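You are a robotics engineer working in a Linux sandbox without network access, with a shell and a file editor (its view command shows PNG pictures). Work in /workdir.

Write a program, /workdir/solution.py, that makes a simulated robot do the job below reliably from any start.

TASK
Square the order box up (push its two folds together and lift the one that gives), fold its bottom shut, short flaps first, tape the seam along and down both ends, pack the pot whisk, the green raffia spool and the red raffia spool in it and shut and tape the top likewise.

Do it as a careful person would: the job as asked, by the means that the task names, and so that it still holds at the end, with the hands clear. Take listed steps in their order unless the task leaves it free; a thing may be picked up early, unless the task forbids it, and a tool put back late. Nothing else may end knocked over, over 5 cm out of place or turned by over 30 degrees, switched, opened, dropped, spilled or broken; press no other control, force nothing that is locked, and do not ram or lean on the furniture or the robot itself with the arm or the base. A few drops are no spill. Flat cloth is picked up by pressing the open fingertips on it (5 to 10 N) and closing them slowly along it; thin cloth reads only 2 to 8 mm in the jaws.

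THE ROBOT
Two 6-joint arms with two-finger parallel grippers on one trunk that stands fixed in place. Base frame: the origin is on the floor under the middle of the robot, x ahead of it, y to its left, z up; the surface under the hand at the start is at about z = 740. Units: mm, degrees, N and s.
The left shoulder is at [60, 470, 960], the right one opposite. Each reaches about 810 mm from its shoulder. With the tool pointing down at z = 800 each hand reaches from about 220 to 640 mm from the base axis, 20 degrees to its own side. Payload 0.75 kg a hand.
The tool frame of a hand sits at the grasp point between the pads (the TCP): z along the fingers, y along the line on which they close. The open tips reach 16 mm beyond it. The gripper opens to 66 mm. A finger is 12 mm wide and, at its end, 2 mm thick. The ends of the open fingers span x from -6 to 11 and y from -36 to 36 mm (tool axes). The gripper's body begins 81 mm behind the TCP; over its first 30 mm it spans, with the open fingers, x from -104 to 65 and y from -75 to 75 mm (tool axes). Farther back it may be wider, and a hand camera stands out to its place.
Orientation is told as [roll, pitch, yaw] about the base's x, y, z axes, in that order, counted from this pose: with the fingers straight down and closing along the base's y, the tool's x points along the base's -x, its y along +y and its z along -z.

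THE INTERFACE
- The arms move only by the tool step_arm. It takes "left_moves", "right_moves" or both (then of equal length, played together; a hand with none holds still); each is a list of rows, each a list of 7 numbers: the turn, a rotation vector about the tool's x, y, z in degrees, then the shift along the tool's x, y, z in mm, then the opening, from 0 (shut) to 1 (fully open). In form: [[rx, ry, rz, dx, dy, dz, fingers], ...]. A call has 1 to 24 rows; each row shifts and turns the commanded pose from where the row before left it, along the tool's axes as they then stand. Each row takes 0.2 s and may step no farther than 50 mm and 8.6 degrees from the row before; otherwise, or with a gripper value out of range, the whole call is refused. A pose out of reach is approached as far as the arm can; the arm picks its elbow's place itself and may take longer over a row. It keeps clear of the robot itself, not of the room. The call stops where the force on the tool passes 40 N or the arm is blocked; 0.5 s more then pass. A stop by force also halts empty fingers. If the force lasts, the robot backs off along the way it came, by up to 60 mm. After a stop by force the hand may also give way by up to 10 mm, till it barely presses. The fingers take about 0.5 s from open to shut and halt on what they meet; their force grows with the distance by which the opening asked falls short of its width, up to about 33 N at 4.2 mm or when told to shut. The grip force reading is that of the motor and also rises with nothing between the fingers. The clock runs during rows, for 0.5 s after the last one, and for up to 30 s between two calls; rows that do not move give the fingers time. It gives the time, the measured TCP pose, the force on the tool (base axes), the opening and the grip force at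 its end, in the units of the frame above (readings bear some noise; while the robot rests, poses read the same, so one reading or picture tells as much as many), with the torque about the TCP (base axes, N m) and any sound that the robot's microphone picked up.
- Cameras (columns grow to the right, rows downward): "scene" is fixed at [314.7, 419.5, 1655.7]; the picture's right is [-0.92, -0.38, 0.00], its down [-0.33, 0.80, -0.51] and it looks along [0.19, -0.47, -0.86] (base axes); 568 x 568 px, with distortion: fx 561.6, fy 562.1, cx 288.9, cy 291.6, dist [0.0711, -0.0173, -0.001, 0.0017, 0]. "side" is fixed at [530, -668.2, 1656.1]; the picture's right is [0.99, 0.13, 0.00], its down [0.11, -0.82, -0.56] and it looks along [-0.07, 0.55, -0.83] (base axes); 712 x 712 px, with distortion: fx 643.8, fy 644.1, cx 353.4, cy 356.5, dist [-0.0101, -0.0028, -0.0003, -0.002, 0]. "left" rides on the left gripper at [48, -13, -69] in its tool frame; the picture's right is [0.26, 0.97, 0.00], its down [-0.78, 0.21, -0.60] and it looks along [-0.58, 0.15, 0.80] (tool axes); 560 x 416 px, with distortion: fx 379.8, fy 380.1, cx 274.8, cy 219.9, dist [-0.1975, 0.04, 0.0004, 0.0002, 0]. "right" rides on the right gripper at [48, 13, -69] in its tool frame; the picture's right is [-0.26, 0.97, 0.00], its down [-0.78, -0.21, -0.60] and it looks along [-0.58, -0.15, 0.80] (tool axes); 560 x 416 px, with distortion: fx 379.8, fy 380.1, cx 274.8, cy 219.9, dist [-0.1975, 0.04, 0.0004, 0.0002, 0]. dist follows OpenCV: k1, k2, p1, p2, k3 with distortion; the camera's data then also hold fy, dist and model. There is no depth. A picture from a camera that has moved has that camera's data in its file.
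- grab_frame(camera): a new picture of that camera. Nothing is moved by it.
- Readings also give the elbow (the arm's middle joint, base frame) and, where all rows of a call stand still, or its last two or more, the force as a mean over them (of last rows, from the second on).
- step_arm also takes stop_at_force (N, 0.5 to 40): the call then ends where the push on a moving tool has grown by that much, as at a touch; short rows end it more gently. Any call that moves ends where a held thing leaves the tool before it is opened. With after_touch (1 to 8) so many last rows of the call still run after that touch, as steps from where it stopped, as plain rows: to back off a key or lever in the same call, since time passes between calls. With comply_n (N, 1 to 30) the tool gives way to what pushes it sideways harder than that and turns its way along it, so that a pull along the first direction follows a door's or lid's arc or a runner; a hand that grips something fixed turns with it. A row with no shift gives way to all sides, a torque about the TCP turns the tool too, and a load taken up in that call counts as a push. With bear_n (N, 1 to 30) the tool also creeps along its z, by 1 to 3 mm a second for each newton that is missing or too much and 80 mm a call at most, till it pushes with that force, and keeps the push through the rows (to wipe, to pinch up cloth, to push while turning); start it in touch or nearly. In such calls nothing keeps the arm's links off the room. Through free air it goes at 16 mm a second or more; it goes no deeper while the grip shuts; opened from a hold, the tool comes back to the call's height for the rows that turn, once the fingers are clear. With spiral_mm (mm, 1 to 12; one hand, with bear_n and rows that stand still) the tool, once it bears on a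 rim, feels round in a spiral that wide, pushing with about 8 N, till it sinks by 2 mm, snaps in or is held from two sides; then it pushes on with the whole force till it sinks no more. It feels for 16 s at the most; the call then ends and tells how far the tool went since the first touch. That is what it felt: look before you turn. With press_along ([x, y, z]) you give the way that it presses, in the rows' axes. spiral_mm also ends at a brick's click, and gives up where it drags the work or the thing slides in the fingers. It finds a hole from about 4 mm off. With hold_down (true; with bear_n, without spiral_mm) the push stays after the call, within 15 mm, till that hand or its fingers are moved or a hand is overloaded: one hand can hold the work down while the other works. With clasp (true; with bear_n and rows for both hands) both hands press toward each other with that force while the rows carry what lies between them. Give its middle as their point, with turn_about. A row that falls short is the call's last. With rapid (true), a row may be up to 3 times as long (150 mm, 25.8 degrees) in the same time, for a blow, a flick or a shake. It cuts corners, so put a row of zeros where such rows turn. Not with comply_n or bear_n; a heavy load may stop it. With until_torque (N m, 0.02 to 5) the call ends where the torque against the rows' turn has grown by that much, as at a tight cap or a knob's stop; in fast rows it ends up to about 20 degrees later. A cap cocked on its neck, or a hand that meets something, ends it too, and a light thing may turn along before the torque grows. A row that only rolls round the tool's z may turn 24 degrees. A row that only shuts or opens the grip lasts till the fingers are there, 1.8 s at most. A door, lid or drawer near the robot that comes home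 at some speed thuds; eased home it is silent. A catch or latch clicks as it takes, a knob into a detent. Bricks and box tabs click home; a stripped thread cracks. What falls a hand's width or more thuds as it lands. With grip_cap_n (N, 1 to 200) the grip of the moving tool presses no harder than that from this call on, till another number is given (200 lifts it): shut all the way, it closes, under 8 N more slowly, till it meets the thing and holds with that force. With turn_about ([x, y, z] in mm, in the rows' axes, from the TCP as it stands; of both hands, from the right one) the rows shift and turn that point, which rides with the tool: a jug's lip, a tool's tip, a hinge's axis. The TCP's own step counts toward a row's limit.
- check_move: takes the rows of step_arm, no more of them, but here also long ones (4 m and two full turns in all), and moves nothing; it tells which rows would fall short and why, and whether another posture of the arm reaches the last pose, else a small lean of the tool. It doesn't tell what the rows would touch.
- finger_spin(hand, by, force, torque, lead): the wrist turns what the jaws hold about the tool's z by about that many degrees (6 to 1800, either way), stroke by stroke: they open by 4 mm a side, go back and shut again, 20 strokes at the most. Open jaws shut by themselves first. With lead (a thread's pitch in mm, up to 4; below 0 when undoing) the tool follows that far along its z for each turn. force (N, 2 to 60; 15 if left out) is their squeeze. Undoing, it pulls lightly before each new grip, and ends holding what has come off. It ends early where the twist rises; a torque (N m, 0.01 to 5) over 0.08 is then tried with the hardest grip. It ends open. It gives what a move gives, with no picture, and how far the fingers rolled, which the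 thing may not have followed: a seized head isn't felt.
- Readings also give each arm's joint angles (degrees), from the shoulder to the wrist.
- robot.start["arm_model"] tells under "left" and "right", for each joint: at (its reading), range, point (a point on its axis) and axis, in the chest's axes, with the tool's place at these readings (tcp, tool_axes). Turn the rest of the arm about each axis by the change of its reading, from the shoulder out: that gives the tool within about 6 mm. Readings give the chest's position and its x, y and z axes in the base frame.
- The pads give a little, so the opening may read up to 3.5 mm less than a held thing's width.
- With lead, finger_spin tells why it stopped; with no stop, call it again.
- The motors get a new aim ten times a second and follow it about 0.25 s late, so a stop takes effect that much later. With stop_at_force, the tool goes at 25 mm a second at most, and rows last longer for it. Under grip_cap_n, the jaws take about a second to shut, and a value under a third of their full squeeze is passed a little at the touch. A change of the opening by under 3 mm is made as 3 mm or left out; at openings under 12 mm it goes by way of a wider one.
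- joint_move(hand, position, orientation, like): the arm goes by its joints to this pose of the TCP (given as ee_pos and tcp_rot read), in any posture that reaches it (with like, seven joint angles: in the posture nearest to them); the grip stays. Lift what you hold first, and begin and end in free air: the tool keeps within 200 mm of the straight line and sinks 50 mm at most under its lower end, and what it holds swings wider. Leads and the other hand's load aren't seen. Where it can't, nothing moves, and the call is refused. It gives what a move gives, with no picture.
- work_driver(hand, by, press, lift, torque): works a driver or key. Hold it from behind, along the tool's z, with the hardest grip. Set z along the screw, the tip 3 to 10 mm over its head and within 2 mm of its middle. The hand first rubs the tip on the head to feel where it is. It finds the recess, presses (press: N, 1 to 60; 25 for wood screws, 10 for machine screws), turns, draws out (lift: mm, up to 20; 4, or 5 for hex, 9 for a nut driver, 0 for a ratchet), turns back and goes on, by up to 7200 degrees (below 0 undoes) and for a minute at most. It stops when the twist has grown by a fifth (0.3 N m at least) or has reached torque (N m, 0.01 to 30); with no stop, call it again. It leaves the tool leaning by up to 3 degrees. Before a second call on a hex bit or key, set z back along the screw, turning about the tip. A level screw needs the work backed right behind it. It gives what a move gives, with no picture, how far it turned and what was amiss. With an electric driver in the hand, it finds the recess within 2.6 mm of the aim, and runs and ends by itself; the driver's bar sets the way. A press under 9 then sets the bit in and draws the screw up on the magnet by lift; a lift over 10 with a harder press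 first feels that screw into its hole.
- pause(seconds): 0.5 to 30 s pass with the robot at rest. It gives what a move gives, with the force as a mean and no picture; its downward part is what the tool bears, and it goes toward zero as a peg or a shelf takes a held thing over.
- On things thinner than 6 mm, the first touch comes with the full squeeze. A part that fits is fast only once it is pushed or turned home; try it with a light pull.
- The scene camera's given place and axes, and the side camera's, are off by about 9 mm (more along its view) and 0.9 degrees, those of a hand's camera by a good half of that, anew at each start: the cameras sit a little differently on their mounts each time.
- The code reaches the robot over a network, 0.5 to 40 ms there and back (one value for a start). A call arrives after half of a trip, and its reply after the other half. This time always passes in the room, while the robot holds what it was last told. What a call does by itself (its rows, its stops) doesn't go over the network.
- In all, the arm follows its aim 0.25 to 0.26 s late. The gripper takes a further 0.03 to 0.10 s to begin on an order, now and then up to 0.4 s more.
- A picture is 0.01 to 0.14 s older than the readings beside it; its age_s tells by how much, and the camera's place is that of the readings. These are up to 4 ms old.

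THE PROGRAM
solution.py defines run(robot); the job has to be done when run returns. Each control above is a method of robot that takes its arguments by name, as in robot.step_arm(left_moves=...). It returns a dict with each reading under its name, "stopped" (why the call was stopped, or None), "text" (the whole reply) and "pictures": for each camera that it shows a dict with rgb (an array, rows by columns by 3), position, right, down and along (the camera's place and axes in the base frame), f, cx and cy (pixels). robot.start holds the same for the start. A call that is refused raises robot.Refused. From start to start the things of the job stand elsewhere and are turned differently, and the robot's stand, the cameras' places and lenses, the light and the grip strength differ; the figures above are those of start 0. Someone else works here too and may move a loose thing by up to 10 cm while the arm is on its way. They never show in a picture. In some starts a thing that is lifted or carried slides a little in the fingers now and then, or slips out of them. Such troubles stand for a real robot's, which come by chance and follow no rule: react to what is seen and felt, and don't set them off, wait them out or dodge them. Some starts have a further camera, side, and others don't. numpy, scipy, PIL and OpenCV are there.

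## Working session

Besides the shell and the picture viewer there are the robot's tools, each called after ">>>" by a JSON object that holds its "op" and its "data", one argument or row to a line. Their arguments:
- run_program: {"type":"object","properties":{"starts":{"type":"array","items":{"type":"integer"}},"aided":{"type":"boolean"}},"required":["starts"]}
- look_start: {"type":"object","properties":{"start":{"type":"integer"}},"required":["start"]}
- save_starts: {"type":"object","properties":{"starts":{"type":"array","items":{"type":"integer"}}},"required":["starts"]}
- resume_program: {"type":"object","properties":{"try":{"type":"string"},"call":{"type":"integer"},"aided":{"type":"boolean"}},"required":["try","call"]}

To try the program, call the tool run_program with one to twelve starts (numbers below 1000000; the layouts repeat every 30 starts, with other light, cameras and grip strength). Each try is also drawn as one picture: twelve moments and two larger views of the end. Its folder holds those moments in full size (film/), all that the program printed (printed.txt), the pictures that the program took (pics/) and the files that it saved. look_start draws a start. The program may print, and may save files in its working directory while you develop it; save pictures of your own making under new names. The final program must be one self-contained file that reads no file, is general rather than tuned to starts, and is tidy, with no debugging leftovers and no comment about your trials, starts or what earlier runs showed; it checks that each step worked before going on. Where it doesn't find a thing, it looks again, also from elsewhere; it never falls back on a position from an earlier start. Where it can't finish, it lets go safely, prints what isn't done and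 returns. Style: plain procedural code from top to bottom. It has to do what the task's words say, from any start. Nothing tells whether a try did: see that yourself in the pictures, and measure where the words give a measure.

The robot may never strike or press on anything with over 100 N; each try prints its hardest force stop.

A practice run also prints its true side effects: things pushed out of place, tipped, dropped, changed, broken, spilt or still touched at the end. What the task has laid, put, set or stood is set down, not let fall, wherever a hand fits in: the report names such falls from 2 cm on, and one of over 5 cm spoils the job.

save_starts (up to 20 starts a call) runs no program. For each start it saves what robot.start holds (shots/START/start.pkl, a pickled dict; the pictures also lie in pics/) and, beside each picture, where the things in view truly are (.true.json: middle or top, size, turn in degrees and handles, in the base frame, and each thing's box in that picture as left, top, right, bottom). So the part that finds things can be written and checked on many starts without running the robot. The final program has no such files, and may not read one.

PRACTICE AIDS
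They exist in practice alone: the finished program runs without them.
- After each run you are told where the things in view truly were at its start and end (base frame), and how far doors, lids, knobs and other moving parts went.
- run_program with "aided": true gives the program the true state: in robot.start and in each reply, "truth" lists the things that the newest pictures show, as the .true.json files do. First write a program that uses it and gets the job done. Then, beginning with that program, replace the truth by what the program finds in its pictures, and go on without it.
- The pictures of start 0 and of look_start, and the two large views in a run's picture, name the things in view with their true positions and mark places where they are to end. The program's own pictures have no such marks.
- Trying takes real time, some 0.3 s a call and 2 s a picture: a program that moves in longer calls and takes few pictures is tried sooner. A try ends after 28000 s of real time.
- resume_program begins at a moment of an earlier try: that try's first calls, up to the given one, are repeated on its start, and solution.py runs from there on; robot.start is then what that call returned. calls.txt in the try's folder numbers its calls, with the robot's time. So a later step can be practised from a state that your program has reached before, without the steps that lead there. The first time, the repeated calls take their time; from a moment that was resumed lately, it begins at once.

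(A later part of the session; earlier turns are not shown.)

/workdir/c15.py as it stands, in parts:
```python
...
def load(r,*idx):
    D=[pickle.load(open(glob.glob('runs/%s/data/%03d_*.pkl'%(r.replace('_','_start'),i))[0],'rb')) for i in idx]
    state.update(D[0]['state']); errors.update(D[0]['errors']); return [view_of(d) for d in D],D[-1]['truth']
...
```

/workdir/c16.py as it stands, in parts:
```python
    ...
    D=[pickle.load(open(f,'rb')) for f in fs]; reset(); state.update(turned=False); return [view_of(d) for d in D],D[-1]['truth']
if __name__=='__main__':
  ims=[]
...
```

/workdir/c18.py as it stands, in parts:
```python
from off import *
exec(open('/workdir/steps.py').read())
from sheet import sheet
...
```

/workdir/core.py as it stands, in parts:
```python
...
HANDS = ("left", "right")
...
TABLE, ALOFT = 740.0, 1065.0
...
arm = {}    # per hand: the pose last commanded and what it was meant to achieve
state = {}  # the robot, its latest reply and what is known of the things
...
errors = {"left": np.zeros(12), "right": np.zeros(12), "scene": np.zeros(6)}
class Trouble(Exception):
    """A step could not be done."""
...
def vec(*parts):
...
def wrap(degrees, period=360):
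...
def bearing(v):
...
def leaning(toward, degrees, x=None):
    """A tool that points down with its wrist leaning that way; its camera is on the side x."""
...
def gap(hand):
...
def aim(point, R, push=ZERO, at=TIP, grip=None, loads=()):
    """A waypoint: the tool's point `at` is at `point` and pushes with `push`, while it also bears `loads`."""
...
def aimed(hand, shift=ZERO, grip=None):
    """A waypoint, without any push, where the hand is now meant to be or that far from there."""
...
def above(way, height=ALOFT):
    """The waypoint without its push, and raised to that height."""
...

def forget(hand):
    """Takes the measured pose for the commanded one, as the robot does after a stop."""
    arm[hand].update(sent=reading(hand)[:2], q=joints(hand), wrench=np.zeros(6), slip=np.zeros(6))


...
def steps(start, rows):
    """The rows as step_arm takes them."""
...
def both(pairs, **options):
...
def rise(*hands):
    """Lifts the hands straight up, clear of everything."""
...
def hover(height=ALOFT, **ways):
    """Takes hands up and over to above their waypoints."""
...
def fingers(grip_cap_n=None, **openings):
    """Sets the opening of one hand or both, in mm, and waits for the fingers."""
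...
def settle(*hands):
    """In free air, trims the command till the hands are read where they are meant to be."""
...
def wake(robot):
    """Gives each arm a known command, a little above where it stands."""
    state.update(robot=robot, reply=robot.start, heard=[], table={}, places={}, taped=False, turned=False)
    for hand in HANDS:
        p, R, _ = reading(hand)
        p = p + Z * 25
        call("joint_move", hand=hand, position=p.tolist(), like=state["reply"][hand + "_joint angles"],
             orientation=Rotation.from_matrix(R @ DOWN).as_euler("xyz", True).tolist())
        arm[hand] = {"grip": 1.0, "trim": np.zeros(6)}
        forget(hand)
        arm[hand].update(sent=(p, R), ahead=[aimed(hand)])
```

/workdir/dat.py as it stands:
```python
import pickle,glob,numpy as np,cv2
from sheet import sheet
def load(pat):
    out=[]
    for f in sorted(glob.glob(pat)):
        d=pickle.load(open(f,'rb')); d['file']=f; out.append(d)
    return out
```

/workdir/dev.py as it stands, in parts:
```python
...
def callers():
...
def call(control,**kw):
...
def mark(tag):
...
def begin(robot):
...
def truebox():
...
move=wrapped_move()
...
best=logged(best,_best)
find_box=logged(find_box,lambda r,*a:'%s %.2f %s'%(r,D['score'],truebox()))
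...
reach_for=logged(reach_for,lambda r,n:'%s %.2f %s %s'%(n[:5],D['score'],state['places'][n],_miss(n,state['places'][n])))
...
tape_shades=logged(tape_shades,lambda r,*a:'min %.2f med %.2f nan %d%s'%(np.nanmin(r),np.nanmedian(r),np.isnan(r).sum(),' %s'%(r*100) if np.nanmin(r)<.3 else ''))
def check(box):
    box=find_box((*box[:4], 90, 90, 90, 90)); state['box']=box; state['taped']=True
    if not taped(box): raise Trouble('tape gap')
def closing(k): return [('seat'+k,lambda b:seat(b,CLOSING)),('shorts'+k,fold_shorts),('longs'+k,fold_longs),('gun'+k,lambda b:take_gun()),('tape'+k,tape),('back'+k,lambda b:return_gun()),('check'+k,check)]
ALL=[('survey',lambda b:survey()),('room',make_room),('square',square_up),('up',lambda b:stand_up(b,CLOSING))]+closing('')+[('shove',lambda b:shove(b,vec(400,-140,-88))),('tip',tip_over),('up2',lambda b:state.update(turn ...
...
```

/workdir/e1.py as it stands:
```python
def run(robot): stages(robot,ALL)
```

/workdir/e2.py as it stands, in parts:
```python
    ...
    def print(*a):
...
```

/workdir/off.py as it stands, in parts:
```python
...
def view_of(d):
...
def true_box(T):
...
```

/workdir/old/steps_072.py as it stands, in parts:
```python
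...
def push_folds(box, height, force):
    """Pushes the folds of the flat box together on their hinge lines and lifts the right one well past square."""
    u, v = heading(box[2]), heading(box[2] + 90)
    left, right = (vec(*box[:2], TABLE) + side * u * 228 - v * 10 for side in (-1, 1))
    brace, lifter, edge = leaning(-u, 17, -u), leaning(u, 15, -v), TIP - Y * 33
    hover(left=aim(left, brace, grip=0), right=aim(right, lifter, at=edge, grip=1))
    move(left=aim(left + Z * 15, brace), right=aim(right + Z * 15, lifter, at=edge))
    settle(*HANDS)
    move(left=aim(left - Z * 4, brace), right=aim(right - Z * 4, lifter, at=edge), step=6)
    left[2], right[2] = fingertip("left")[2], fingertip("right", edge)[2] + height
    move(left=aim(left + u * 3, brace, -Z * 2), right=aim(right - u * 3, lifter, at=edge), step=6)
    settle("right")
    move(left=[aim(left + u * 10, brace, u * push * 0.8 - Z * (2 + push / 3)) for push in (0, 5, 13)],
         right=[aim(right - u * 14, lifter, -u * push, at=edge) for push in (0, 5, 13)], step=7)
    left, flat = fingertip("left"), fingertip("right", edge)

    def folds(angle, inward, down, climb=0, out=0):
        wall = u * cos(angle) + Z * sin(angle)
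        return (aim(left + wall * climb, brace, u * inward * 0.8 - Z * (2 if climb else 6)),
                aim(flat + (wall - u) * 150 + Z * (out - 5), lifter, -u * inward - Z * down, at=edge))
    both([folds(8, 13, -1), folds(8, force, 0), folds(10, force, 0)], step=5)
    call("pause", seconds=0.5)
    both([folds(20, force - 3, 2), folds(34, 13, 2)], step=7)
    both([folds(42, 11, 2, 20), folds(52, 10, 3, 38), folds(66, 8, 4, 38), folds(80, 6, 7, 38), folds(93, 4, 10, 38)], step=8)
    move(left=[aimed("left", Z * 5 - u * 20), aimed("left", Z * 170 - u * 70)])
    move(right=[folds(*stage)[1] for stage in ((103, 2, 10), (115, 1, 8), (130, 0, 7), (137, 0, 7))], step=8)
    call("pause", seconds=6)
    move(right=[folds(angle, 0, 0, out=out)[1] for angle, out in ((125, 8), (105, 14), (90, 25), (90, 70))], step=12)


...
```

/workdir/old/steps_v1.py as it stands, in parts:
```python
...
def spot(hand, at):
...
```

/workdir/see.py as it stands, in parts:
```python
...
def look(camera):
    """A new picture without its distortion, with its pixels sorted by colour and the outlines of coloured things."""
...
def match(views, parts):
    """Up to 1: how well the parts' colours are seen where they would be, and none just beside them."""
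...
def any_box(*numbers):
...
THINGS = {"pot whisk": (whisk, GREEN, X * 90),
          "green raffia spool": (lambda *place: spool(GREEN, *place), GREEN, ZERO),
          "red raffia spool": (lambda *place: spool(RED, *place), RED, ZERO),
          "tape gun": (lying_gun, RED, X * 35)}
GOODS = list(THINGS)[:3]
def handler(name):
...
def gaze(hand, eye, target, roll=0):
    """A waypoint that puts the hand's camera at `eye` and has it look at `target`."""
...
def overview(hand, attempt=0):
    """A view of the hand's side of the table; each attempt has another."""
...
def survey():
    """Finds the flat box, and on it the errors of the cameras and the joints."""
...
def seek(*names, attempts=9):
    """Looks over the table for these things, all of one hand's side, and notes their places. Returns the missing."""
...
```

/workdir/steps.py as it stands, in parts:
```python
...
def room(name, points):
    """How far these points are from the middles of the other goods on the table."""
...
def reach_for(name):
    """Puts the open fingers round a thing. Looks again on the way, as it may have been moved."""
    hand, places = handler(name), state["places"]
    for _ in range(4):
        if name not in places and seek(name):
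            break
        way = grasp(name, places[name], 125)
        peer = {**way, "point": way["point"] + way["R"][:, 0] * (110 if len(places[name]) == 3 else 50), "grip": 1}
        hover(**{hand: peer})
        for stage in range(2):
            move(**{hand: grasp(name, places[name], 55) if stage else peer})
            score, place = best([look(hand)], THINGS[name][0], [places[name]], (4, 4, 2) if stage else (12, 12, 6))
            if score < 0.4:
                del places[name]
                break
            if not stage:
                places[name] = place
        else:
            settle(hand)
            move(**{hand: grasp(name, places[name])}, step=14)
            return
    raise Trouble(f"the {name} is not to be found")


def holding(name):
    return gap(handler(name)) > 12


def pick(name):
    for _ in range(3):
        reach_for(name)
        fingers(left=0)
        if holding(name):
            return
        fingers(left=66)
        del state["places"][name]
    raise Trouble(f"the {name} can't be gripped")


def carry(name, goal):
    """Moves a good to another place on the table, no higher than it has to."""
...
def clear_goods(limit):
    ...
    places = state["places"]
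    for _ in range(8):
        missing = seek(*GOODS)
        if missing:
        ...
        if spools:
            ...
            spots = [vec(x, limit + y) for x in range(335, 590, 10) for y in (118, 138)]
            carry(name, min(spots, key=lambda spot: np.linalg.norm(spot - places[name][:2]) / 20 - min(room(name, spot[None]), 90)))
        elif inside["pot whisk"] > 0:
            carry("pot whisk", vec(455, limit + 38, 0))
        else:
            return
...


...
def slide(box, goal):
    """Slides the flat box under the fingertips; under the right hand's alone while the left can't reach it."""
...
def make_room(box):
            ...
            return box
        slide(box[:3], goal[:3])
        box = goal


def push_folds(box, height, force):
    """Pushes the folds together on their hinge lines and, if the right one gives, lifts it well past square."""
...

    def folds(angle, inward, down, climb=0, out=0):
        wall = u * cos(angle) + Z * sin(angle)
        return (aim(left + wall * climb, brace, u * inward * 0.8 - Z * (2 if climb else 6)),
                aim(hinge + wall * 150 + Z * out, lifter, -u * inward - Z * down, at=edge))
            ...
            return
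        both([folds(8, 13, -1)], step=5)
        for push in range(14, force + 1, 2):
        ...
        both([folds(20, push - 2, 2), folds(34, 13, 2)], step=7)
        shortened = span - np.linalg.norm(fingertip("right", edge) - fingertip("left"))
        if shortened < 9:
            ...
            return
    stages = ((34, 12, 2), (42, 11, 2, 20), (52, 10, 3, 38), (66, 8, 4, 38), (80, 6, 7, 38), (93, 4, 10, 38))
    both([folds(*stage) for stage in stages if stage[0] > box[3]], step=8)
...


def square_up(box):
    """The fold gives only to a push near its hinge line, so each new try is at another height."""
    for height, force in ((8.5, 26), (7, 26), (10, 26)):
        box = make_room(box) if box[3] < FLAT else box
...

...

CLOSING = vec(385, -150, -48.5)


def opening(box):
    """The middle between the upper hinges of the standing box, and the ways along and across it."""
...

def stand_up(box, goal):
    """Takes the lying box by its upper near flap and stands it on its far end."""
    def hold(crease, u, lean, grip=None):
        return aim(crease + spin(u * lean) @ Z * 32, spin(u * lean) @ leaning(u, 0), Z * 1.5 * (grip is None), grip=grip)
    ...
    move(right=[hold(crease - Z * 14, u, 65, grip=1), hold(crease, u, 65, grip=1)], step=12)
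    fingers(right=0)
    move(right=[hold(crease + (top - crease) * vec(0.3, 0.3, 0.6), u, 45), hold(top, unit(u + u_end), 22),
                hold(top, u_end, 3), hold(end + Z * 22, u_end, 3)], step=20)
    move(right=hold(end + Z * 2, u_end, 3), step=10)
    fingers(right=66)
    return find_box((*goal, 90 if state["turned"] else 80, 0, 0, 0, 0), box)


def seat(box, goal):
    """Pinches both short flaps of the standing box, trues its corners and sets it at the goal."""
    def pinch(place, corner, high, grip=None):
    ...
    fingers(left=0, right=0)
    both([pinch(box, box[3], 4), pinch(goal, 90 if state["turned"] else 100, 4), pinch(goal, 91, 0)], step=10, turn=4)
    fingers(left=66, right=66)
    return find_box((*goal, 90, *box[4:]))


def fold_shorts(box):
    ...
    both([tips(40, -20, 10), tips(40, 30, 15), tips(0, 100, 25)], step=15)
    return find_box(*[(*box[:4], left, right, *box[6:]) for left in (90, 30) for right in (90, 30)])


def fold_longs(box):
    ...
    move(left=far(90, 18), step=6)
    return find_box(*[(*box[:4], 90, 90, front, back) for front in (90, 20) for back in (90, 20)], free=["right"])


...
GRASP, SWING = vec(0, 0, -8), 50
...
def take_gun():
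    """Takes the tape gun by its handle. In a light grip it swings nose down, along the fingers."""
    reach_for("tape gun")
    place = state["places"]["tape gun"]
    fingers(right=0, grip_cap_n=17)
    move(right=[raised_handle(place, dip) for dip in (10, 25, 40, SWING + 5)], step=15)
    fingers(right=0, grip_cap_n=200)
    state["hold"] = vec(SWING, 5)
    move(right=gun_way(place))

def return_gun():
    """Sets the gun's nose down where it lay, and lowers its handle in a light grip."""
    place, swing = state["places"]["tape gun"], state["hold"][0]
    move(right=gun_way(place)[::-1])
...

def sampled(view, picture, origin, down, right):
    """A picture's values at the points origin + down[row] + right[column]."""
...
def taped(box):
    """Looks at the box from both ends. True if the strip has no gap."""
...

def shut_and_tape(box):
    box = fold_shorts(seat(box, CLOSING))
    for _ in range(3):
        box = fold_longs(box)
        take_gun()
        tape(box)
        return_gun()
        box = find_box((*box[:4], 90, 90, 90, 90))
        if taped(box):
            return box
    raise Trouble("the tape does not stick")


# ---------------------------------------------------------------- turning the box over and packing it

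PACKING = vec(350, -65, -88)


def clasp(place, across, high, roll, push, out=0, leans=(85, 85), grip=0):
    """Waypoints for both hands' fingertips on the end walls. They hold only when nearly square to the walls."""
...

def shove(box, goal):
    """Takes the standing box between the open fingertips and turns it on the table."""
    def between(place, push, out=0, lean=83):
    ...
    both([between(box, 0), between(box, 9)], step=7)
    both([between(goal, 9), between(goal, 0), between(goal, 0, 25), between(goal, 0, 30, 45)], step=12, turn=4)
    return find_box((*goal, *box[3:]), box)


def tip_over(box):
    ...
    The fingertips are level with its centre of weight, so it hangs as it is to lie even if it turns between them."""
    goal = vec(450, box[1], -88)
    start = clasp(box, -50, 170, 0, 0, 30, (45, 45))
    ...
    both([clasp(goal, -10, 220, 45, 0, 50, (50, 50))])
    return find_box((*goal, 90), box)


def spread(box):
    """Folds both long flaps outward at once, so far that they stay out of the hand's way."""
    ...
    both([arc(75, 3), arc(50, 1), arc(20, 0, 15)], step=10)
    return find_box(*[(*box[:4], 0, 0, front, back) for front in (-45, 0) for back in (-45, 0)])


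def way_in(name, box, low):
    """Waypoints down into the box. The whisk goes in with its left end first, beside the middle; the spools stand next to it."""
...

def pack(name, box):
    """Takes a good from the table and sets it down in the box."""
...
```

>>> {"op": "resume_program", "data": {
  "try": "071_start1",
  "call": 84,
  "aided": true
}}

```text
start 1: the program ran to its end; ended at 223 s after 72 calls; force stops 0; side effects: none; picture: runs/075_start1/film.png
truly, at the start (base frame, mm): order box middle [440.0, 24.0, 742.0], turned -73.0 degrees; pot whisk middle [502.0, 256.0, 764.0], turned -90.0 degrees; order box inside top [388.0, 9.0, 818.0], turned -73.0 degrees; green raffia spool middle [316.0, 254.0, 768.0], turned 142.0 degrees; red raffia spool middle [427.0, 340.0, 768.0], turned 110.0 degrees; order box front bottom flap middle [345.0, -4.0, 742.0], turned to 0.0 degrees (shut 90.0, open 0.0); order box left bottom flap middle [331.0, 57.0, 748.0], turned to 0.0 degrees (shut 90.0, open 0.0); order box back bottom flap middle [388.0, -148.0, 751.0], turned to 0.0 degrees (shut 90.0, open 0.0); order box left wall middle [422.0, 84.0, 748.0], turned to 2.0 degrees (shut 90.0, open 0.0); order box right bottom flap middle [410.0, -207.0, 744.0], turned to -0.0 degrees (shut 90.0, open 0.0); order box back wall middle [483.0, -119.0, 751.0], turned to 178.0 degrees (shut 90.0, open 0.0); order box left top flap middle [513.0, 112.0, 748.0], turned to 0.0 degrees (shut 90.0, open 0.0); order box right wall middle [501.0, -179.0, 744.0], turned to 2.0 degrees (shut 90.0, open 0.0); order box front top flap middle [534.0, 53.0, 742.0], turned to 0.0 degrees (shut 90.0, open 0.0); order box back top flap middle [578.0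, -91.0, 751.0], turned to 0.0 degrees (shut 90.0, open 0.0)
truly, at the end (base frame, mm): order box middle [441.0, 111.0, 742.0], turned -95.0 degrees; pot whisk middle [461.0, 280.0, 765.0], turned -89.0 degrees; order box inside top [386.0, 116.0, 818.0], turned -95.0 degrees; green raffia spool middle [343.0, 377.0, 768.0], turned 142.0 degrees; red raffia spool middle [423.0, 345.0, 768.0], turned 114.0 degrees; order box back wall middle [428.0, -24.0, 810.0], turned to 154.5 degrees (shut 90.0, open 0.0); order box left wall middle [447.0, 181.0, 778.0], turned to 25.5 degrees (shut 90.0, open 0.0); order box back bottom flap middle [330.0, -15.0, 810.0], turned to 0.0 degrees (shut 90.0, open 0.0); order box back top flap middle [527.0, -33.0, 810.0], turned to 0.1 degrees (shut 90.0, open 0.0); order box right wall middle [422.0, -94.0, 774.0], turned to 25.5 degrees (shut 90.0, open 0.0); order box left bottom flap middle [352.0, 190.0, 778.0], turned to 0.0 degrees (shut 90.0, open 0.0); order box right bottom flap middle [328.0, -86.0, 774.0], turned to 0.1 degrees (shut 90.0, open 0.0); order box left top flap middle [541.0, 173.0, 778.0], turned to 0.0 degrees (shut 90.0, open 0.0); order box right top flap middle [517.0, -103.0, 774.0], turned to 0.0 degrees (shut 90.0, open 0.0); order box front bottom flap middle [342.0, 120.0, 742.0], turned to 0.5 degrees (shut 90.0, open 0.0); order box front top flap middle [539.0, 102.0, 742.0], turned to 0.2 degrees (shut 90.0, open 0.0)
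truly, parts that move: order box front bottom flap turns from 90 (shut) to 0 (open) degrees: 0 at the start, 0 to 0.5 on the way, 0.5 at the end; order box left bottom flap turns from 90 (shut) to 0 (open) degrees: 0 at the start, 0 to 0 on the way, 0 at the end; order box back bottom flap turns from 90 (shut) to 0 (open) degrees: 0 at the start, 0 to 0 on the way, 0 at the end; order box left wall turns from 90 (shut) to 0 (open) degrees: 2 at the start, 2 to 70.7 on the way, 25.5 at the end; order box right bottom flap turns from 90 (shut) to 0 (open) degrees: -0 at the start, -0 to 0.1 on the way, 0.1 at the end; order box back wall turns from 90 (shut) to 0 (open) degrees: 178 at the start, 109.3 to 178 on the way, 154.5 at the end; order box left top flap turns from 90 (shut) to 0 (open) degrees: 0 at the start, 0 to 0 on the way, 0 at the end; order box right wall turns from 90 (shut) to 0 (open) degrees: 2 at the start, 2 to 70.7 on the way, 25.5 at the end
```

```bash
cd /workdir && ./L 230
```

```text
075_start1
resumed 071_start1/state/137.5.pkl room 1.1
#86 recognise tape  0.39 [612 -442 128] err [53 -31]
#94 find_box [457 -52 -80 2] 0.90 T[463 -50 746] yaw -80 wz 0 th 2 bot 0 0 0 0 top 0 0 0 0
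#104 find_box [430 -55 -92 2] 0.90 T[436 -53 746] yaw -92 wz 0 th 2 bot 0 0 0 0 top 0 0 0 0
== room call 104 t 169.7
span 414 [428 179 740] [402 -223 833] T[437 -26 789] yaw -94 wz 0 th 37 bot 0  l e[-1 2 0] F[2 10 2] w0 q[32 37 99 24 38 -78] | r e[1 5 6] F[0 -11 -2] w66 q[33 20 105 17 47 23]
span 414 [428 179 740] [402 -223 833] T[437 -26 789] yaw -94 wz 0 th 37 bot 0  l e[-1 2 0] F[1 9 1] w0 q[32 37 99 24 38 -78] | r e[1 5 6] F[0 -10 -1] w66 q[33 20 105 17 47 23]
span 400 [432 173 747] [401 -211 851] T[439 -21 804] yaw -95 wz 0 th 49 bot 0  l e[4 11 -6] F[-2 14 -5] w0 q[33 37 97 22 40 -75] | r e[0 5 7] F[-2 -10 0] w66 q[34 19 102 16 50 27]
span 374 [433 165 761] [402 -191 872] T[439 -11 823] yaw -95 wz 0 th 65 bot 0  l e[5 11 -9] F[2 11 -10] w0 q[34 36 95 21 42 -72] | r e[-0 6 10] F[-1 -9 4] w66 q[36 19 98 15 53 30]
span 365 [431 170 768] [406 -177 879] T[440 -2 827] yaw -94 wz 2 th 70 bot 0 0 l e[3 8 -6] F[10 4 -7] w0 q[33 35 96 21 43 -73] | r e[4 -11 -2] F[-9 -20 -2] w66 q[38 22 92 13 57 34]
span 366 [438 190 771] [417 -157 884] T[449 17 831] yaw -93 wz 2 th 69 bot 0 0 l e[10 19 -7] F[11 7 -8] w0 q[31 34 98 21 43 -75] | r e[15 -26 -8] F[-11 -25 -3] w66 q[39 26 84 11 62 39]
span 364 [443 208 771] [429 -139 880] T[455 36 830] yaw -92 wz 0 th 70 bot 0 0 l e[14 28 -7] F[12 11 -6] w0 q[28 33 99 21 43 -76] | r e[26 -41 -15] F[-11 -30 -2] w66 q[41 31 77 9 65 42]
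span 362 [441 224 777] [416 -122 882] T[449 53 833] yaw -95 wz 3 th 71 bot 0 0 l e[12 24 -6] F[12 5 -6] w0 q[26 31 102 22 43 -79] | r e[12 -25 -13] F[-11 -21 -0] w66 q[43 31 76 10 65 43]
span 348 [431 250 945] [390 -91 886] T[435 44 776] yaw -95 wz 0 th 26 bot 0 0 l e[-0 1 -3] F[1 -1 -6] w0 q[24 12 95 17 67 -74] | r e[-14 7 -9] F[-7 -8 -1] w66 q[47 31 76 11 64 43]
span 329 [431 250 946] [397 -70 882] T[435 44 776] yaw -95 wz 0 th 26 bot 0 0 l e[-0 1 -2] F[1 -0 -5] w0 q[23 12 95 17 68 -74] | r e[-8 1 -8] F[-10 -12 -2] w66 q[48 35 69 11 66 45]
span 303 [431 250 946] [400 -42 874] T[435 44 776] yaw -95 wz 0 th 26 bot 0 0 l e[-0 1 -1] F[2 -1 -5] w0 q[23 12 95 17 68 -74] | r e[-6 -1 -6] F[-12 -13 -1] w66 q[50 40 61 10 68 48]
span 280 [431 250 947] [404 -12 852] T[435 44 776] yaw -95 wz 0 th 26 bot 0 0 l e[-0 1 -1] F[1 -1 -6] w0 q[24 12 95 17 68 -74] | r e[-3 -3 -7] F[-13 -16 -1] w66 q[52 48 50 9 71 51]
span 272 [431 250 947] [405 1 840] T[435 44 776] yaw -95 wz 0 th 26 bot 0 0 l e[0 1 -1] F[2 -1 -4] w0 q[24 12 95 17 68 -74] | r e[-3 -4 -6] F[-13 -18 -0] w66 q[52 52 45 9 72 52]
span 281 [432 250 949] [404 -19 873] T[435 44 776] yaw -95 wz 0 th 26 bot 0 0 l e[1 1 1] F[5 -2 -2] w0 q[23 12 95 17 68 -74] | r e[-3 0 -2] F[15 19 -1] w66 q[51 45 52 10 71 50]
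span 320 [432 250 949] [403 -65 901] T[435 44 776] yaw -95 wz 0 th 26 bot 0 0 l e[1 1 2] F[5 -1 -3] w0 q[23 12 95 17 68 -74] | r e[-3 1 -1] F[14 16 0] w66 q[48 35 65 10 69 46]
span 357 [432 250 949] [402 -104 918] T[435 44 776] yaw -95 wz 0 th 26 bot 0 0 l e[1 1 2] F[4 -3 -2] w0 q[23 11 95 17 68 -74] | r e[-2 1 -1] F[13 12 1] w66 q[45 28 74 11 68 43]
span 356 [432 250 950] [402 -104 963] T[435 44 776] yaw -95 wz 0 th 26 bot 0 0 l e[1 1 2] F[4 -3 -2] w0 q[23 11 95 17 68 -74] | r e[-3 1 -1] F[1 2 -6] w66 q[45 27 68 11 75 45]
```

```bash
cd /workdir
python3 - <<'E'
s=open('steps.py').read()
def rep(a,b):
    global s
    assert s.count(a)==1,(s.count(a),a); s=s.replace(a,b)
i=s.index('        both([folds(8, 13, -1)], step=5)'); j=s.index('        shortened = span')
s=s[:i]+'''        both([folds(8, 13, -1), folds(8, force, 0), folds(10, force, 0)], step=5)
        call("pause", seconds=1)
        both([folds(20, force - 3, 2), folds(34, 13, 2)], step=7)
'''+s[j:]
rep('''        return (aim(left + wall * climb, brace, u * inward * 0.8 - Z * (2 if climb else 6)),''','''        return (aim(left + wall * climb, leaning(-u, 17 + climb / 3, -u), u * inward * 0.8 - Z * (0 if climb else 6)),''')
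rep('(42, 11, 2, 20), (52, 10, 3, 38), (66, 8, 4, 38), (80, 6, 7, 38), (93, 4, 10, 38))','(42, 11, 2, 28), (52, 10, 3, 48), (66, 8, 4, 54), (80, 6, 7, 54), (93, 4, 10, 54))')
rep('((8.5, 26), (7, 26), (10, 26)):','((8.5, 18), (7.2, 22), (9.8, 22), (8.2, 24), (6, 24), (9, 24), (11, 24)):')
rep('''    return find_box((*goal, 90 if state["turned"] else 80, 0, 0, 0, 0), box)''','''    return find_box((*goal, 90 if state["turned"] else 80, 0, 0, 0, 0), box)''')
open('steps.py','w').write(s)
E
grep -n "gap\|w[0-9]" runs/0{46,67}*/log.txt | grep -i "stand_up" | head; grep -h "w[0-9]" runs/0[67]*/log.txt | grep -o "^ [a-z_]*:\|w[0-9]* " | paste -s | tr -d '\t' | sed 's/ \([a-z_]*:\)/\n\1/g' | sort | uniq -c | sort -rn | head -30
```

```text
runs/067_start7/log.txt:32: stand_up:844 l e[-3 -1 -0] F[10 -7 4] w66 q[32 -5 94 10 99 -5] | r e[-1 -4 -5] F[-0 0 5] w66 q[83 -3 115 -68 74 15]
runs/067_start7/log.txt:34: stand_up:845 r e[-1 -6 -3] F[0 2 4] w66 q[83 17 127 -81 65 50]
runs/067_start7/log.txt:36: stand_up:847 r e[-0 1 2] F[-4 -6 4] w66 q[72 20 122 -89 58 47]
runs/067_start7/log.txt:38: stand_up:847 r e[0 1 -2] F[2 -1 -8] w66 q[72 18 122 -88 58 44]
runs/067_start7/log.txt:40: stand_up:849 r e[4 -1 8] F[2 1 -3] w3 q[66 10 109 -55 52 5]
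runs/067_start7/log.txt:42: stand_up:849 r e[-1 -2 1] F[-6 -10 -3] w2 q[60 17 84 -20 69 -27]
runs/067_start7/log.txt:44: stand_up:849 r e[0 -2 1] F[-8 -10 -4] w2 q[52 27 66 -3 86 -40]
runs/067_start7/log.txt:46: stand_up:849 r e[-1 -3 -2] F[-12 -13 -3] w2 q[49 41 52 -2 86 -43]
runs/067_start7/log.txt:48: stand_up:851 r e[1 -2 3] F[8 8 13] w2 q[49 41 54 -3 83 -43]
     17 push_folds:w0 w66 
     13 tip_over:w0 w0 
     12 spread:w0 w0 
     10 pack:w50 
     10 fold_longs:w66 w0 
      9 turn_over:w66 w66 
      9 pack:w41 
      7 push_folds:w66 
      4 stand_up:w2 
      4 pack:w60 
      3 stand_up:w66 
      3 pack:w51 
      2 turn_over:w66 w62 
      2 turn_over:w65 w64 
      2 push_folds:w0 
      2 pack:w50 w66 
      2 fold_longs:w0 
      1 w22 w w22 w22 w22 w22 w22 w22 w22 w22 w22 w22 w22 w22 w22 w22 w w22 w w22 w22 w22 w22 w22 w22 w22 w22 w22 w23 w w22 w22 w22 w22 w w22 w22 w22 w22 w22 w66 w22 w22 w22 w22 w22 w22 w22 w22 w22 w22 w22 w22 w22 w22 w w22 w22 w22 w22 w22 w22 w w22 w w22 w w22 w22 w22 w22 w w22 w22 w22 w22 w22 w22 w22 w w22 w22 
      1 turn_over:w66 w66 w66 w66 w66 w66 w66 w66 w66 w66 w66 w66 w66 w66 w66 w66 w66 w66 w66 w66 w66 w66 
      1 turn_over:w65 w65 
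      1 stand_up:w66 w66 
      1 stand_up:w3 
      1 push_folds:w66 w0 w66 w0 w66 w0 w66 w0 w66 w0 w66 w0 w66 w0 w66 w w0 w66 w w0 w66 w w0 w66 w w0 w66 w w0 w66 w w0 w66 w w0 w66 w w0 w66 w w0 w66 w w0 w66 w w0 w66 w w0 w66 w w0 w66 w w0 w66 w w0 w66 w w0 w66 w w0 w66 
      1 pack:w41 w66 
      1 fold_longs:w65 w22 w w22 w22 w22 w22 w22 w22 w22 w22 w22 w22 w22 w22 w22 w22 w22 w22 w22 w22 w22 w w22 w22 w22 w22 w22 w w22 w22 w22 w22 w22 w22 w22 w22 w w22 w22 
      1 fold_longs:w65 w0 
```

```bash
cd /workdir && cat runs/*/log.txt | grep -o "stopped in row.*" | sed 's/row [0-9]*//; s/at [0-9]* N//' | cut -c1-110 | sort | uniq -c | sort -rn | head; cat > c19.py <<'E'
from off import *
import glob
def load(r,*idx):
    D=[pickle.load(open(glob.glob('runs/%s/data/%03d_*.pkl'%(r.replace('_','_start'),i))[0],'rb')) for i in idx]
    state.update(D[0]['state']); state.setdefault('taped',state['turned']); errors.update(D[0]['errors']); return [view_of(d) for d in D],D[-1]['truth']
if __name__=='__main__':
  for r in('071_3','069_7'):
    fs=sorted(glob.glob('runs/%s/data/*_scene.pkl'%r.replace('_','_start')))
    for f in fs:
        d=pickle.load(open(f,'rb')); n=int(f.split('/')[-1][:3])
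        if not d['tag'].endswith(('seat','fold_shorts','spread')): continue
        V,T=load(r,n,n+1,n+2); C,u,w,th=true_box(T); e='top' if state['turned'] else 'bottom'; fl=[T['order box %s %s flap'%(k,e)]['now'] if 'order box %s %s flap'%(k,e) in T else T['%s %s flap'%(k,e)]['now'] for k in('left','right','front','back')]
        s,b=best(V,any_box,[(*C[:2],bearing(u),th,*fl)],(30,30,10,12,20,20,20,20)); print(r,n,d['tag'],fl,b,'%.2f'%s)
        for k in(4,5): print('   ',k,[('%d:%.3f'%(a,match(V,any_box(*np.where(np.arange(8)==k,a,b))))) for a in(0,30,50,70,90)])
E
python3 c19.py
```

```text
     10 stopped in  (left hand): the force on the tool passed its limit  (the readings are from after the stop); the c
      6 stopped in  (right hand): the force on the tool passed its limit  (the readings are from after the stop); the 
      4 stopped in  (right hand): the arm was blocked (hand on something outside); 
      4 stopped in  (left hand): the force on the tool passed its limit  ; 
      3 stopped in  (right hand): the arm was blocked (hand on something outside); the commanded pose is now the measu
      1 stopped in  (right hand): the held thing left the tool; the commanded pose is now the measured one
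      1 stopped in  (right hand): the force on the tool passed its limit  (the readings are from after the stop) (hand
      1 stopped in  (left hand): the held thing left the tool; the commanded pose is now the measured one
071_3 155 find_box/seat [-0.8, -0.9, 0.1, -1.2] [ 383.1 -149.4  -48.8   90.    -1.1    1.2   -0.2    3.6] 0.61
    4 ['0:0.607', '30:0.607', '50:0.606', '70:0.606', '90:0.606']
    5 ['0:0.607', '30:0.598', '50:0.593', '70:0.590', '90:0.590']
071_3 159 find_box/seat [-0.8, -0.9, 0.1, -1.2] [ 383.  -149.   -47.8   90.1    0.9    2.6   -0.7    3.8] 0.81
    4 ['0:0.813', '30:0.809', '50:0.807', '70:0.807', '90:0.807']
    5 ['0:0.812', '30:0.807', '50:0.805', '70:0.805', '90:0.805']
071_3 163 find_box/seat [-0.8, -0.9, 0.1, -1.2] [ 383.7 -150.   -48.6   91.     0.1   -0.9    1.1    3.3] 0.83
    4 ['0:0.834', '30:0.827', '50:0.827', '70:0.827', '90:0.827']
    5 ['0:0.835', '30:0.834', '50:0.834', '70:0.834', '90:0.834']
071_3 174 find_box/fold_shorts [101.2, 101.7, 0.1, -1.7] [ 381.1 -149.4  -49.    87.3  101.2  101.7   -0.3    2.1] 0.77
    4 ['0:0.745', '30:0.756', '50:0.766', '70:0.766', '90:0.766']
    5 ['0:0.682', '30:0.729', '50:0.749', '70:0.766', '90:0.766']
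071_3 178 find_box/fold_shorts [101.2, 101.7, 0.1, -1.7] [ 381.  -149.5  -48.5   87.4  101.2  101.7   -2.9    2.7] 0.80
    4 ['0:0.764', '30:0.784', '50:0.797', '70:0.797', '90:0.797']
    5 ['0:0.691', '30:0.738', '50:0.778', '70:0.797', '90:0.797']
071_3 182 find_box/fold_shorts [101.2, 101.7, 0.1, -1.7] [ 382.1 -150.   -49.2   87.6  101.2  101.7    1.5    1.6] 0.87
    4 ['0:0.821', '30:0.846', '50:0.867', '70:0.871', '90:0.872']
    5 ['0:0.829', '30:0.850', '50:0.865', '70:0.872', '90:0.872']
069_7 332 find_box/spread [0.0, -0.0, -52.5, -49.5] [345.3 -73.1 -88.4  91.9   3.3  -3.3 -51.2 -56.1] 0.90
    4 ['0:0.892', '30:0.888', '50:0.889', '70:0.889', '90:0.889']
    5 ['0:0.896', '30:0.893', '50:0.895', '70:0.896', '90:0.896']
069_7 418 find_box/seat [-1.0, -1.0, -52.4, -49.5] [ 384.1 -148.6  -49.1   91.6    2.     0.4  -49.2  -52.7] 0.82
    4 ['0:0.819', '30:0.824', '50:0.824', '70:0.824', '90:0.824']
    5 ['0:0.818', '30:0.817', '50:0.817', '70:0.815', '90:0.815']
069_7 429 find_box/fold_shorts [89.6, 87.5, -52.3, -49.4] [ 384.1 -152.1  -49.8   92.2   89.6   87.5  -48.3  -52.8] 0.84
    4 ['0:0.813', '30:0.843', '50:0.843', '70:0.843', '90:0.843']
    5 ['0:0.742', '30:0.804', '50:0.833', '70:0.843', '90:0.844']
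```

```bash
cd /workdir && grep -l "held thing left" runs/*/log.txt | tr '\n' ' '; python3 - <<'E'
def rep(a,b):
    global s
    assert s.count(a)==1,(s.count(a),a); s=s.replace(a,b)
s=open('core.py').read()
rep('''                forget(hand)
            return {hand''','''                forget(hand)
            if "left the tool" in reply["text"]:
                raise Trouble("a held thing has slipped out of the fingers")
            return {hand''')
rep('places={}, taped=False, turned=False)','places={}, home=None, taped=False, turned=False)')
open('core.py','w').write(s)

s=open('steps.py').read()
rep('''def holding(name):
    return gap(handler(name)) > 12


def pick(name):
    for _ in range(3):
        reach_for(name)
        fingers(left=0)
        if holding(name):
            return
        fingers(left=66)
        del state["places"][name]
    raise Trouble(f"the {name} can't be gripped")
''','''def holding(hand):
    return arm[hand]["grip"] == 0 and gap(hand) > 12


def pick(name, grip_cap_n=200):
    """Grips a thing. Returns the place where it lies."""
    hand = handler(name)
    reach_for(name)
    place = state["places"].pop(name)
    fingers(grip_cap_n, **{hand: 0})
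    if not holding(hand):
        raise Trouble(f"the fingers have missed the {name}")
    arm[hand]["picked"] = aimed(hand)
    return place


def let_go():
    """Sets down what the hands hold, and lifts them clear."""
    for hand in HANDS:
        if 1 < gap(hand) <= 12:
            fingers(**{hand: 66})
    move(**{hand: above(aimed(hand), 1200 if hand == "right" and holding(hand) else ALOFT) for hand in HANDS})
    if holding("right"):
        return_gun()
    if holding("left"):
        hover(left=arm["left"]["picked"])
        move(left=arm["left"]["picked"], step=12)
        fingers(left=66)
    rise(*HANDS)


def tried(action, *arguments):
    """Does an action, or lets go if that goes wrong. Tells which."""
    try:
        action(*arguments)
        return True
    except Trouble as trouble:
        print(f"{action.__name__}: {trouble}")
        let_go()
        return False
''')
rep('''    pick(name)
    start, held = state["places"].pop(name), aimed("left")
''','''    start, held = pick(name), aimed("left")
''')
rep('''    for _ in range(8):
        missing = seek(*GOODS)''','''    for _ in range(10):
        missing = seek(*GOODS)''')
rep('carry(name, min(spots, key=lambda spot: np.linalg.norm(spot - places[name][:2]) / 20 - min(room(name, spot[None]), 90)))',
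    '''spot = min(spots, key=lambda spot: np.linalg.norm(spot - places[name][:2]) / 20 - min(room(name, spot[None]), 90))
            tried(carry, name, spot)''')
rep('carry("pot whisk", vec(455, limit + 38, 0))','tried(carry, "pot whisk", vec(455, limit + 38, 0))')
rep('''(110 if len(places[name]) == 3 else 50)''','''(50 if len(places[name]) == 2 else 110 if name in GOODS else 150)''')
rep('        slide(box[:3], goal[:3])','        tried(slide, box[:3], goal[:3])')
rep('        push_folds(box, height, force)','        tried(push_folds, box, height, force)')
rep('''CLOSING = vec(385, -150, -48.5)
''','''CLOSING, TIPPING, PACKING = vec(385, -150, -48.5), vec(400, -140, -88), vec(350, -65, -88)  # the box's x, y and yaw
SLACK = vec(18, 18, 7, 5.5, 22, 22, 22, 22)


def insist(action, box, *wanted, free=HANDS):
    """Does an action on the box till it is seen to have changed as wanted."""
    wanted, alike = vec(*wanted), len(wanted) == len(box)
    changed = np.flatnonzero(wanted != box) if alike else np.arange(0)
    halfway = [np.where(np.arange(8) == flap, box, wanted) for flap in changed if flap > 3]
    for _ in range(4):
        tried(action, box)
        box = find_box(wanted, box, *halfway, free=free)
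        if len(box) == len(wanted) and np.all(abs(box - wanted)[changed] < SLACK[changed]):
            return box
    raise Trouble(f"{action.__name__} has not worked")
''')
rep('PACKING = vec(350, -65, -88)\n\n\n','')
rep('''def stand_up(box, goal):
    """Takes the lying box by its upper near flap and stands it on its far end."""
''','''def stand_up(box):
    """Takes the lying box by its upper near flap and stands it on its far end."""
    goal = PACKING if state["turned"] else CLOSING

''')
rep('''    fingers(right=0)
    move(right=[hold(crease + (top''','''    fingers(right=0)
    if gap("right") < 1:
        raise Trouble("the fingers have missed the flap")
    move(right=[hold(crease + (top''')
rep('''    return find_box((*goal, 90 if state["turned"] else 80, 0, 0, 0, 0), box)\n''','')
rep('def seat(box, goal):','def seat(box):'); rep('and sets it at the goal."""','and sets it where it is to be shut."""')
rep('pinch(goal, 90 if state["turned"] else 100, 4), pinch(goal, 91, 0)]','pinch(CLOSING, 90 if state["turned"] else 100, 4), pinch(CLOSING, 91, 0)]')
rep('''    return find_box((*goal, 90, *box[4:]))\n''','')
rep('''    return find_box(*[(*box[:4], left, right, *box[6:]) for left in (90, 30) for right in (90, 30)])\n''','')
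rep('''    return find_box(*[(*box[:4], 90, 90, front, back) for front in (90, 20) for back in (90, 20)], free=["right"])\n''','')
rep('''    reach_for("tape gun")
    place = state["places"]["tape gun"]
    fingers(right=0, grip_cap_n=17)
''','''    place = pick("tape gun", grip_cap_n=17)
    state.update(hold=vec(0, 5), home=place if state["home"] is None else state["home"])
''')
rep('''    state["hold"] = vec(SWING, 5)
''','''    state["hold"][0] = SWING
''')
rep('place, swing = state["places"]["tape gun"], state["hold"][0]','place, swing = state["home"], state["hold"][0]')
rep('''def sampled(view''','''def put_gun_back():
    """Returns the tape gun and sees that it lies as it did, wherever it has got to."""
    for _ in range(4):
        if holding("right"):
            tried(return_gun)
        if state["home"] is None or seek("tape gun"):
            break
        off = state["places"]["tape gun"] - state["home"]
        if np.linalg.norm(off[:2]) < 24 and abs(wrap(off[2])) < 14:
            state["home"] = None
        else:
            tried(take_gun)
    if state["home"] is not None:
        raise Trouble("the tape gun is not back in its place")


def sampled(view''')
i=s.index('def shut_and_tape('); j=s.index('# ---------------------------------------------------------------- turning the box over')
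s=s[:i]+'''def shut_and_tape(box):
    box = insist(seat, box, *CLOSING, 90, *box[4:])
    box = insist(fold_shorts, box, *box[:4], 90, 90, *box[6:])
    longs = box[6:]
    for _ in range(4):
        box = insist(fold_longs, np.r_[box[:6], longs], *box[:6], 90, 90, free=["right"])
        laid = tried(take_gun) and tried(tape, box)
        put_gun_back()
        box = find_box(box, (*box[:6], 30, 30))
        if laid and taped(box):
            return box
    raise Trouble("the tape does not stick")


'''+s[j:]
rep('def shove(box, goal):','def shove(box):')
rep('both([between(goal, 9), between(goal, 0), between(goal, 0, 25), between(goal, 0, 30, 45)], step=12, turn=4)','both([between(TIPPING, *stage) for stage in ((9,), (0,), (0, 25), (0, 30, 45))], step=12, turn=4)')
rep('''    return find_box((*goal, *box[3:]), box)\n''','')
rep('''    return find_box((*goal, 90), box)\n''','')
rep('goal = vec(450, box[1], -88)','goal = TIPPING + X * 50')
rep('''    return find_box(*[(*box[:4], 0, 0, front, back) for front in (-45, 0) for back in (-45, 0)])\n''','')
i=s.index('def pack(')
s=s[:i]+'''def put_in(name, box):
    """Takes a good from the table and sets it down in the box."""
    pick(name)
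    ways = way_in(name, box, max(aimed("left")["point"][2] + 12, TABLE + 37))
    move(left=[above(aimed("left"), 1015), ways[0]], step=20)
    settle("left")
    move(left=ways[1:], step=10)
    if not holding("left"):
        raise Trouble(f"the {name} has slipped out of the fingers")
    fingers(left=min(gap("left") + 10, 66))
    move(left=[aimed("left", Z * 60), above(aimed("left"), 1000)], step=15)


def inside(name, box):
    """Looks into the box for the good's colour, where no other good should have it."""
    middle, u, v = opening(box)
    way = gaze("left", middle + Z * 270 - v * 20, middle - Z * 100)
    hover(left=way)
    view = look("left")
    along = np.arange(-135, 136) if name == "pot whisk" else np.arange(-95, 70)
    floor = sampled(view, view["colours"] == THINGS[name][1], middle - Z * 85, np.outer(along, u), np.outer(np.arange(-70, 71), v))
    return floor.sum() > 150


def pack(name, box):
    for _ in range(4):
        box = find_box(box, free=["right"])
        move(right=overview("right"))
        if tried(put_in, name, box) or (seek(name) and inside(name, box)):
            return box
    raise Trouble(f"the {name} can't be packed")


def turn_over(box):
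    """Stands the box on its taped bottom, with its long flaps spread."""
    state["taped"] = True
    box = insist(shove, box, *TIPPING, *box[3:])
    box = insist(tip_over, box, *TIPPING + X * 50, 90)
    state["turned"] = True
    box = insist(stand_up, box, *PACKING, 90, 0, 0, 0, 0)
    return insist(spread, box, *box[:6], -48, -48)
'''
open('steps.py','w').write(s)
open('main.py','w').write('''

def run(robot):
    undone = ["squaring the box up", "shutting and taping its bottom", *(f"packing the {name}" for name in GOODS),
              "shutting and taping its top"]
    try:
        wake(robot)
        box = square_up(survey())
        undone.pop(0)
        box = shut_and_tape(insist(stand_up, box, *CLOSING, 80, 0, 0, 0, 0))
        undone.pop(0)
        box = turn_over(box)
        for name in GOODS:
            box = pack(name, box)
            undone.pop(0)
        shut_and_tape(box)
        undone.pop(0)
        hover(**{hand: overview(hand) for hand in HANDS})
    except (Trouble, robot.Refused) as trouble:
        print(f"Stopped: {trouble}. Not done: {', '.join(undone) or 'moving the hands away'}.")
        try:
            let_go()
        except (Trouble, robot.Refused) as trouble:
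            print(f"The hands may not be clear: {trouble}.")
''')
s=open('dev.py').read()
i=s.index('def check(box)')
s=s[:i]+'''_find=find_box
def find_box(*g,**k):
    r=_find(*g,**k); state['box']=r; c=callers(); f=sys._getframe(1)
    mark(f.f_locals['action'].__name__ if f.f_code.co_name=='insist' else f.f_code.co_name); return r
def resume(robot,at):
    """the job from a step on"""
    begin(robot); box=state['box']; state.setdefault('home',None)
    T=[('square',square_up),('up',lambda b:insist(stand_up,b,*CLOSING,80,0,0,0,0)),('shut',shut_and_tape),('turn',turn_over)]+[(n[:3],lambda b,n=n:pack(n,b)) for n in GOODS]+[('top',shut_and_tape)]
    N=[n for n,_ in T]
    for n,f in T[N.index(at[0]):N.index(at[-1])+1]: box=f(box)
def guard(f):
    def run(robot):
        try: f(robot)
        except Exception:
            import traceback; print(traceback.format_exc()[-700:])
        print('END',truebox(),'t',state['reply']['time_s'])
    return run
'''
open('dev.py','w').write(s)
E
echo "run=guard(run)" > e1.py; ./mk see.py steps.py main.py dev.py e1.py && python3 - <<'E'
import re
s=open('/workdir/L').read()
s=s.replace("""        if m and C: l='== %s call %d t %s\\n'%(m[1],max(c[0] for c in C if c[1]<float(m[3])+.35),m[3])
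        if len(sys.argv)<4 or re.search(sys.argv[3],l): print(l.rstrip()[:w])""","""        if m and C: out[-1]='%s@%d %s'%(m[1],max(c[0] for c in C if c[1]<float(m[3])+.35),out[-1].replace('find_box ','').replace('wz 100 ','').replace('yaw ','')); continue
        out.append(l.rstrip())
    for l in out:
        if len(sys.argv)<4 or re.search(sys.argv[3],l): print(l[:w])""").replace("C=[]","C=[]; out=['']")
open('/workdir/L','w').write(s)
E
sed -n '/^def grasp/,/^def holding/p' steps.py | head -50; python3 -m pyflakes solution.py 2>&1 | head
```

```text
runs/048_start7/log.txt runs/049_start27/log.txt def grasp(name, place, high=0):
    """A waypoint for the open hand on a thing at this place, or that far above."""
    point, back = vec(*place[:2], TABLE + high), bearing(SHOULDER["left"][:2] - place[:2])
    if name == "tape gun":
        return raised_handle(place, 0, high)
    if len(place) == 3:
        return aim(point + Z * 17, leaning(Y, 9, heading(back + wrap(place[2] - back, 180))))

    def crowding(twist):
        return abs(twist) / 10 - min(room(name, place + np.outer((-45, 45), heading(back + twist + 90)[:2])), 50)
    return aim(point + Z * 34, leaning(heading(back + min(range(-90, 91, 15), key=crowding)), 10))


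def reach_for(name):
    """Puts the open fingers round a thing. Looks again on the way, as it may have been moved."""
    hand, places = handler(name), state["places"]
    for _ in range(4):
        if name not in places and seek(name):
            break
        way = grasp(name, places[name], 125)
        peer = {**way, "point": way["point"] + way["R"][:, 0] * (50 if len(places[name]) == 2 else 110 if name in GOODS else 150), "grip": 1}
        hover(**{hand: peer})
        for stage in range(2):
            move(**{hand: grasp(name, places[name], 55) if stage else peer})
            score, place = best([look(hand)], THINGS[name][0], [places[name]], (4, 4, 2) if stage else (12, 12, 6))
            if score < 0.4:
                del places[name]
                break
            if not stage:
                places[name] = place
        else:
            settle(hand)
            move(**{hand: grasp(name, places[name])}, step=14)
            return
    raise Trouble(f"the {name} is not to be found")


def holding(hand):
python3.13: No module named pyflakes
```

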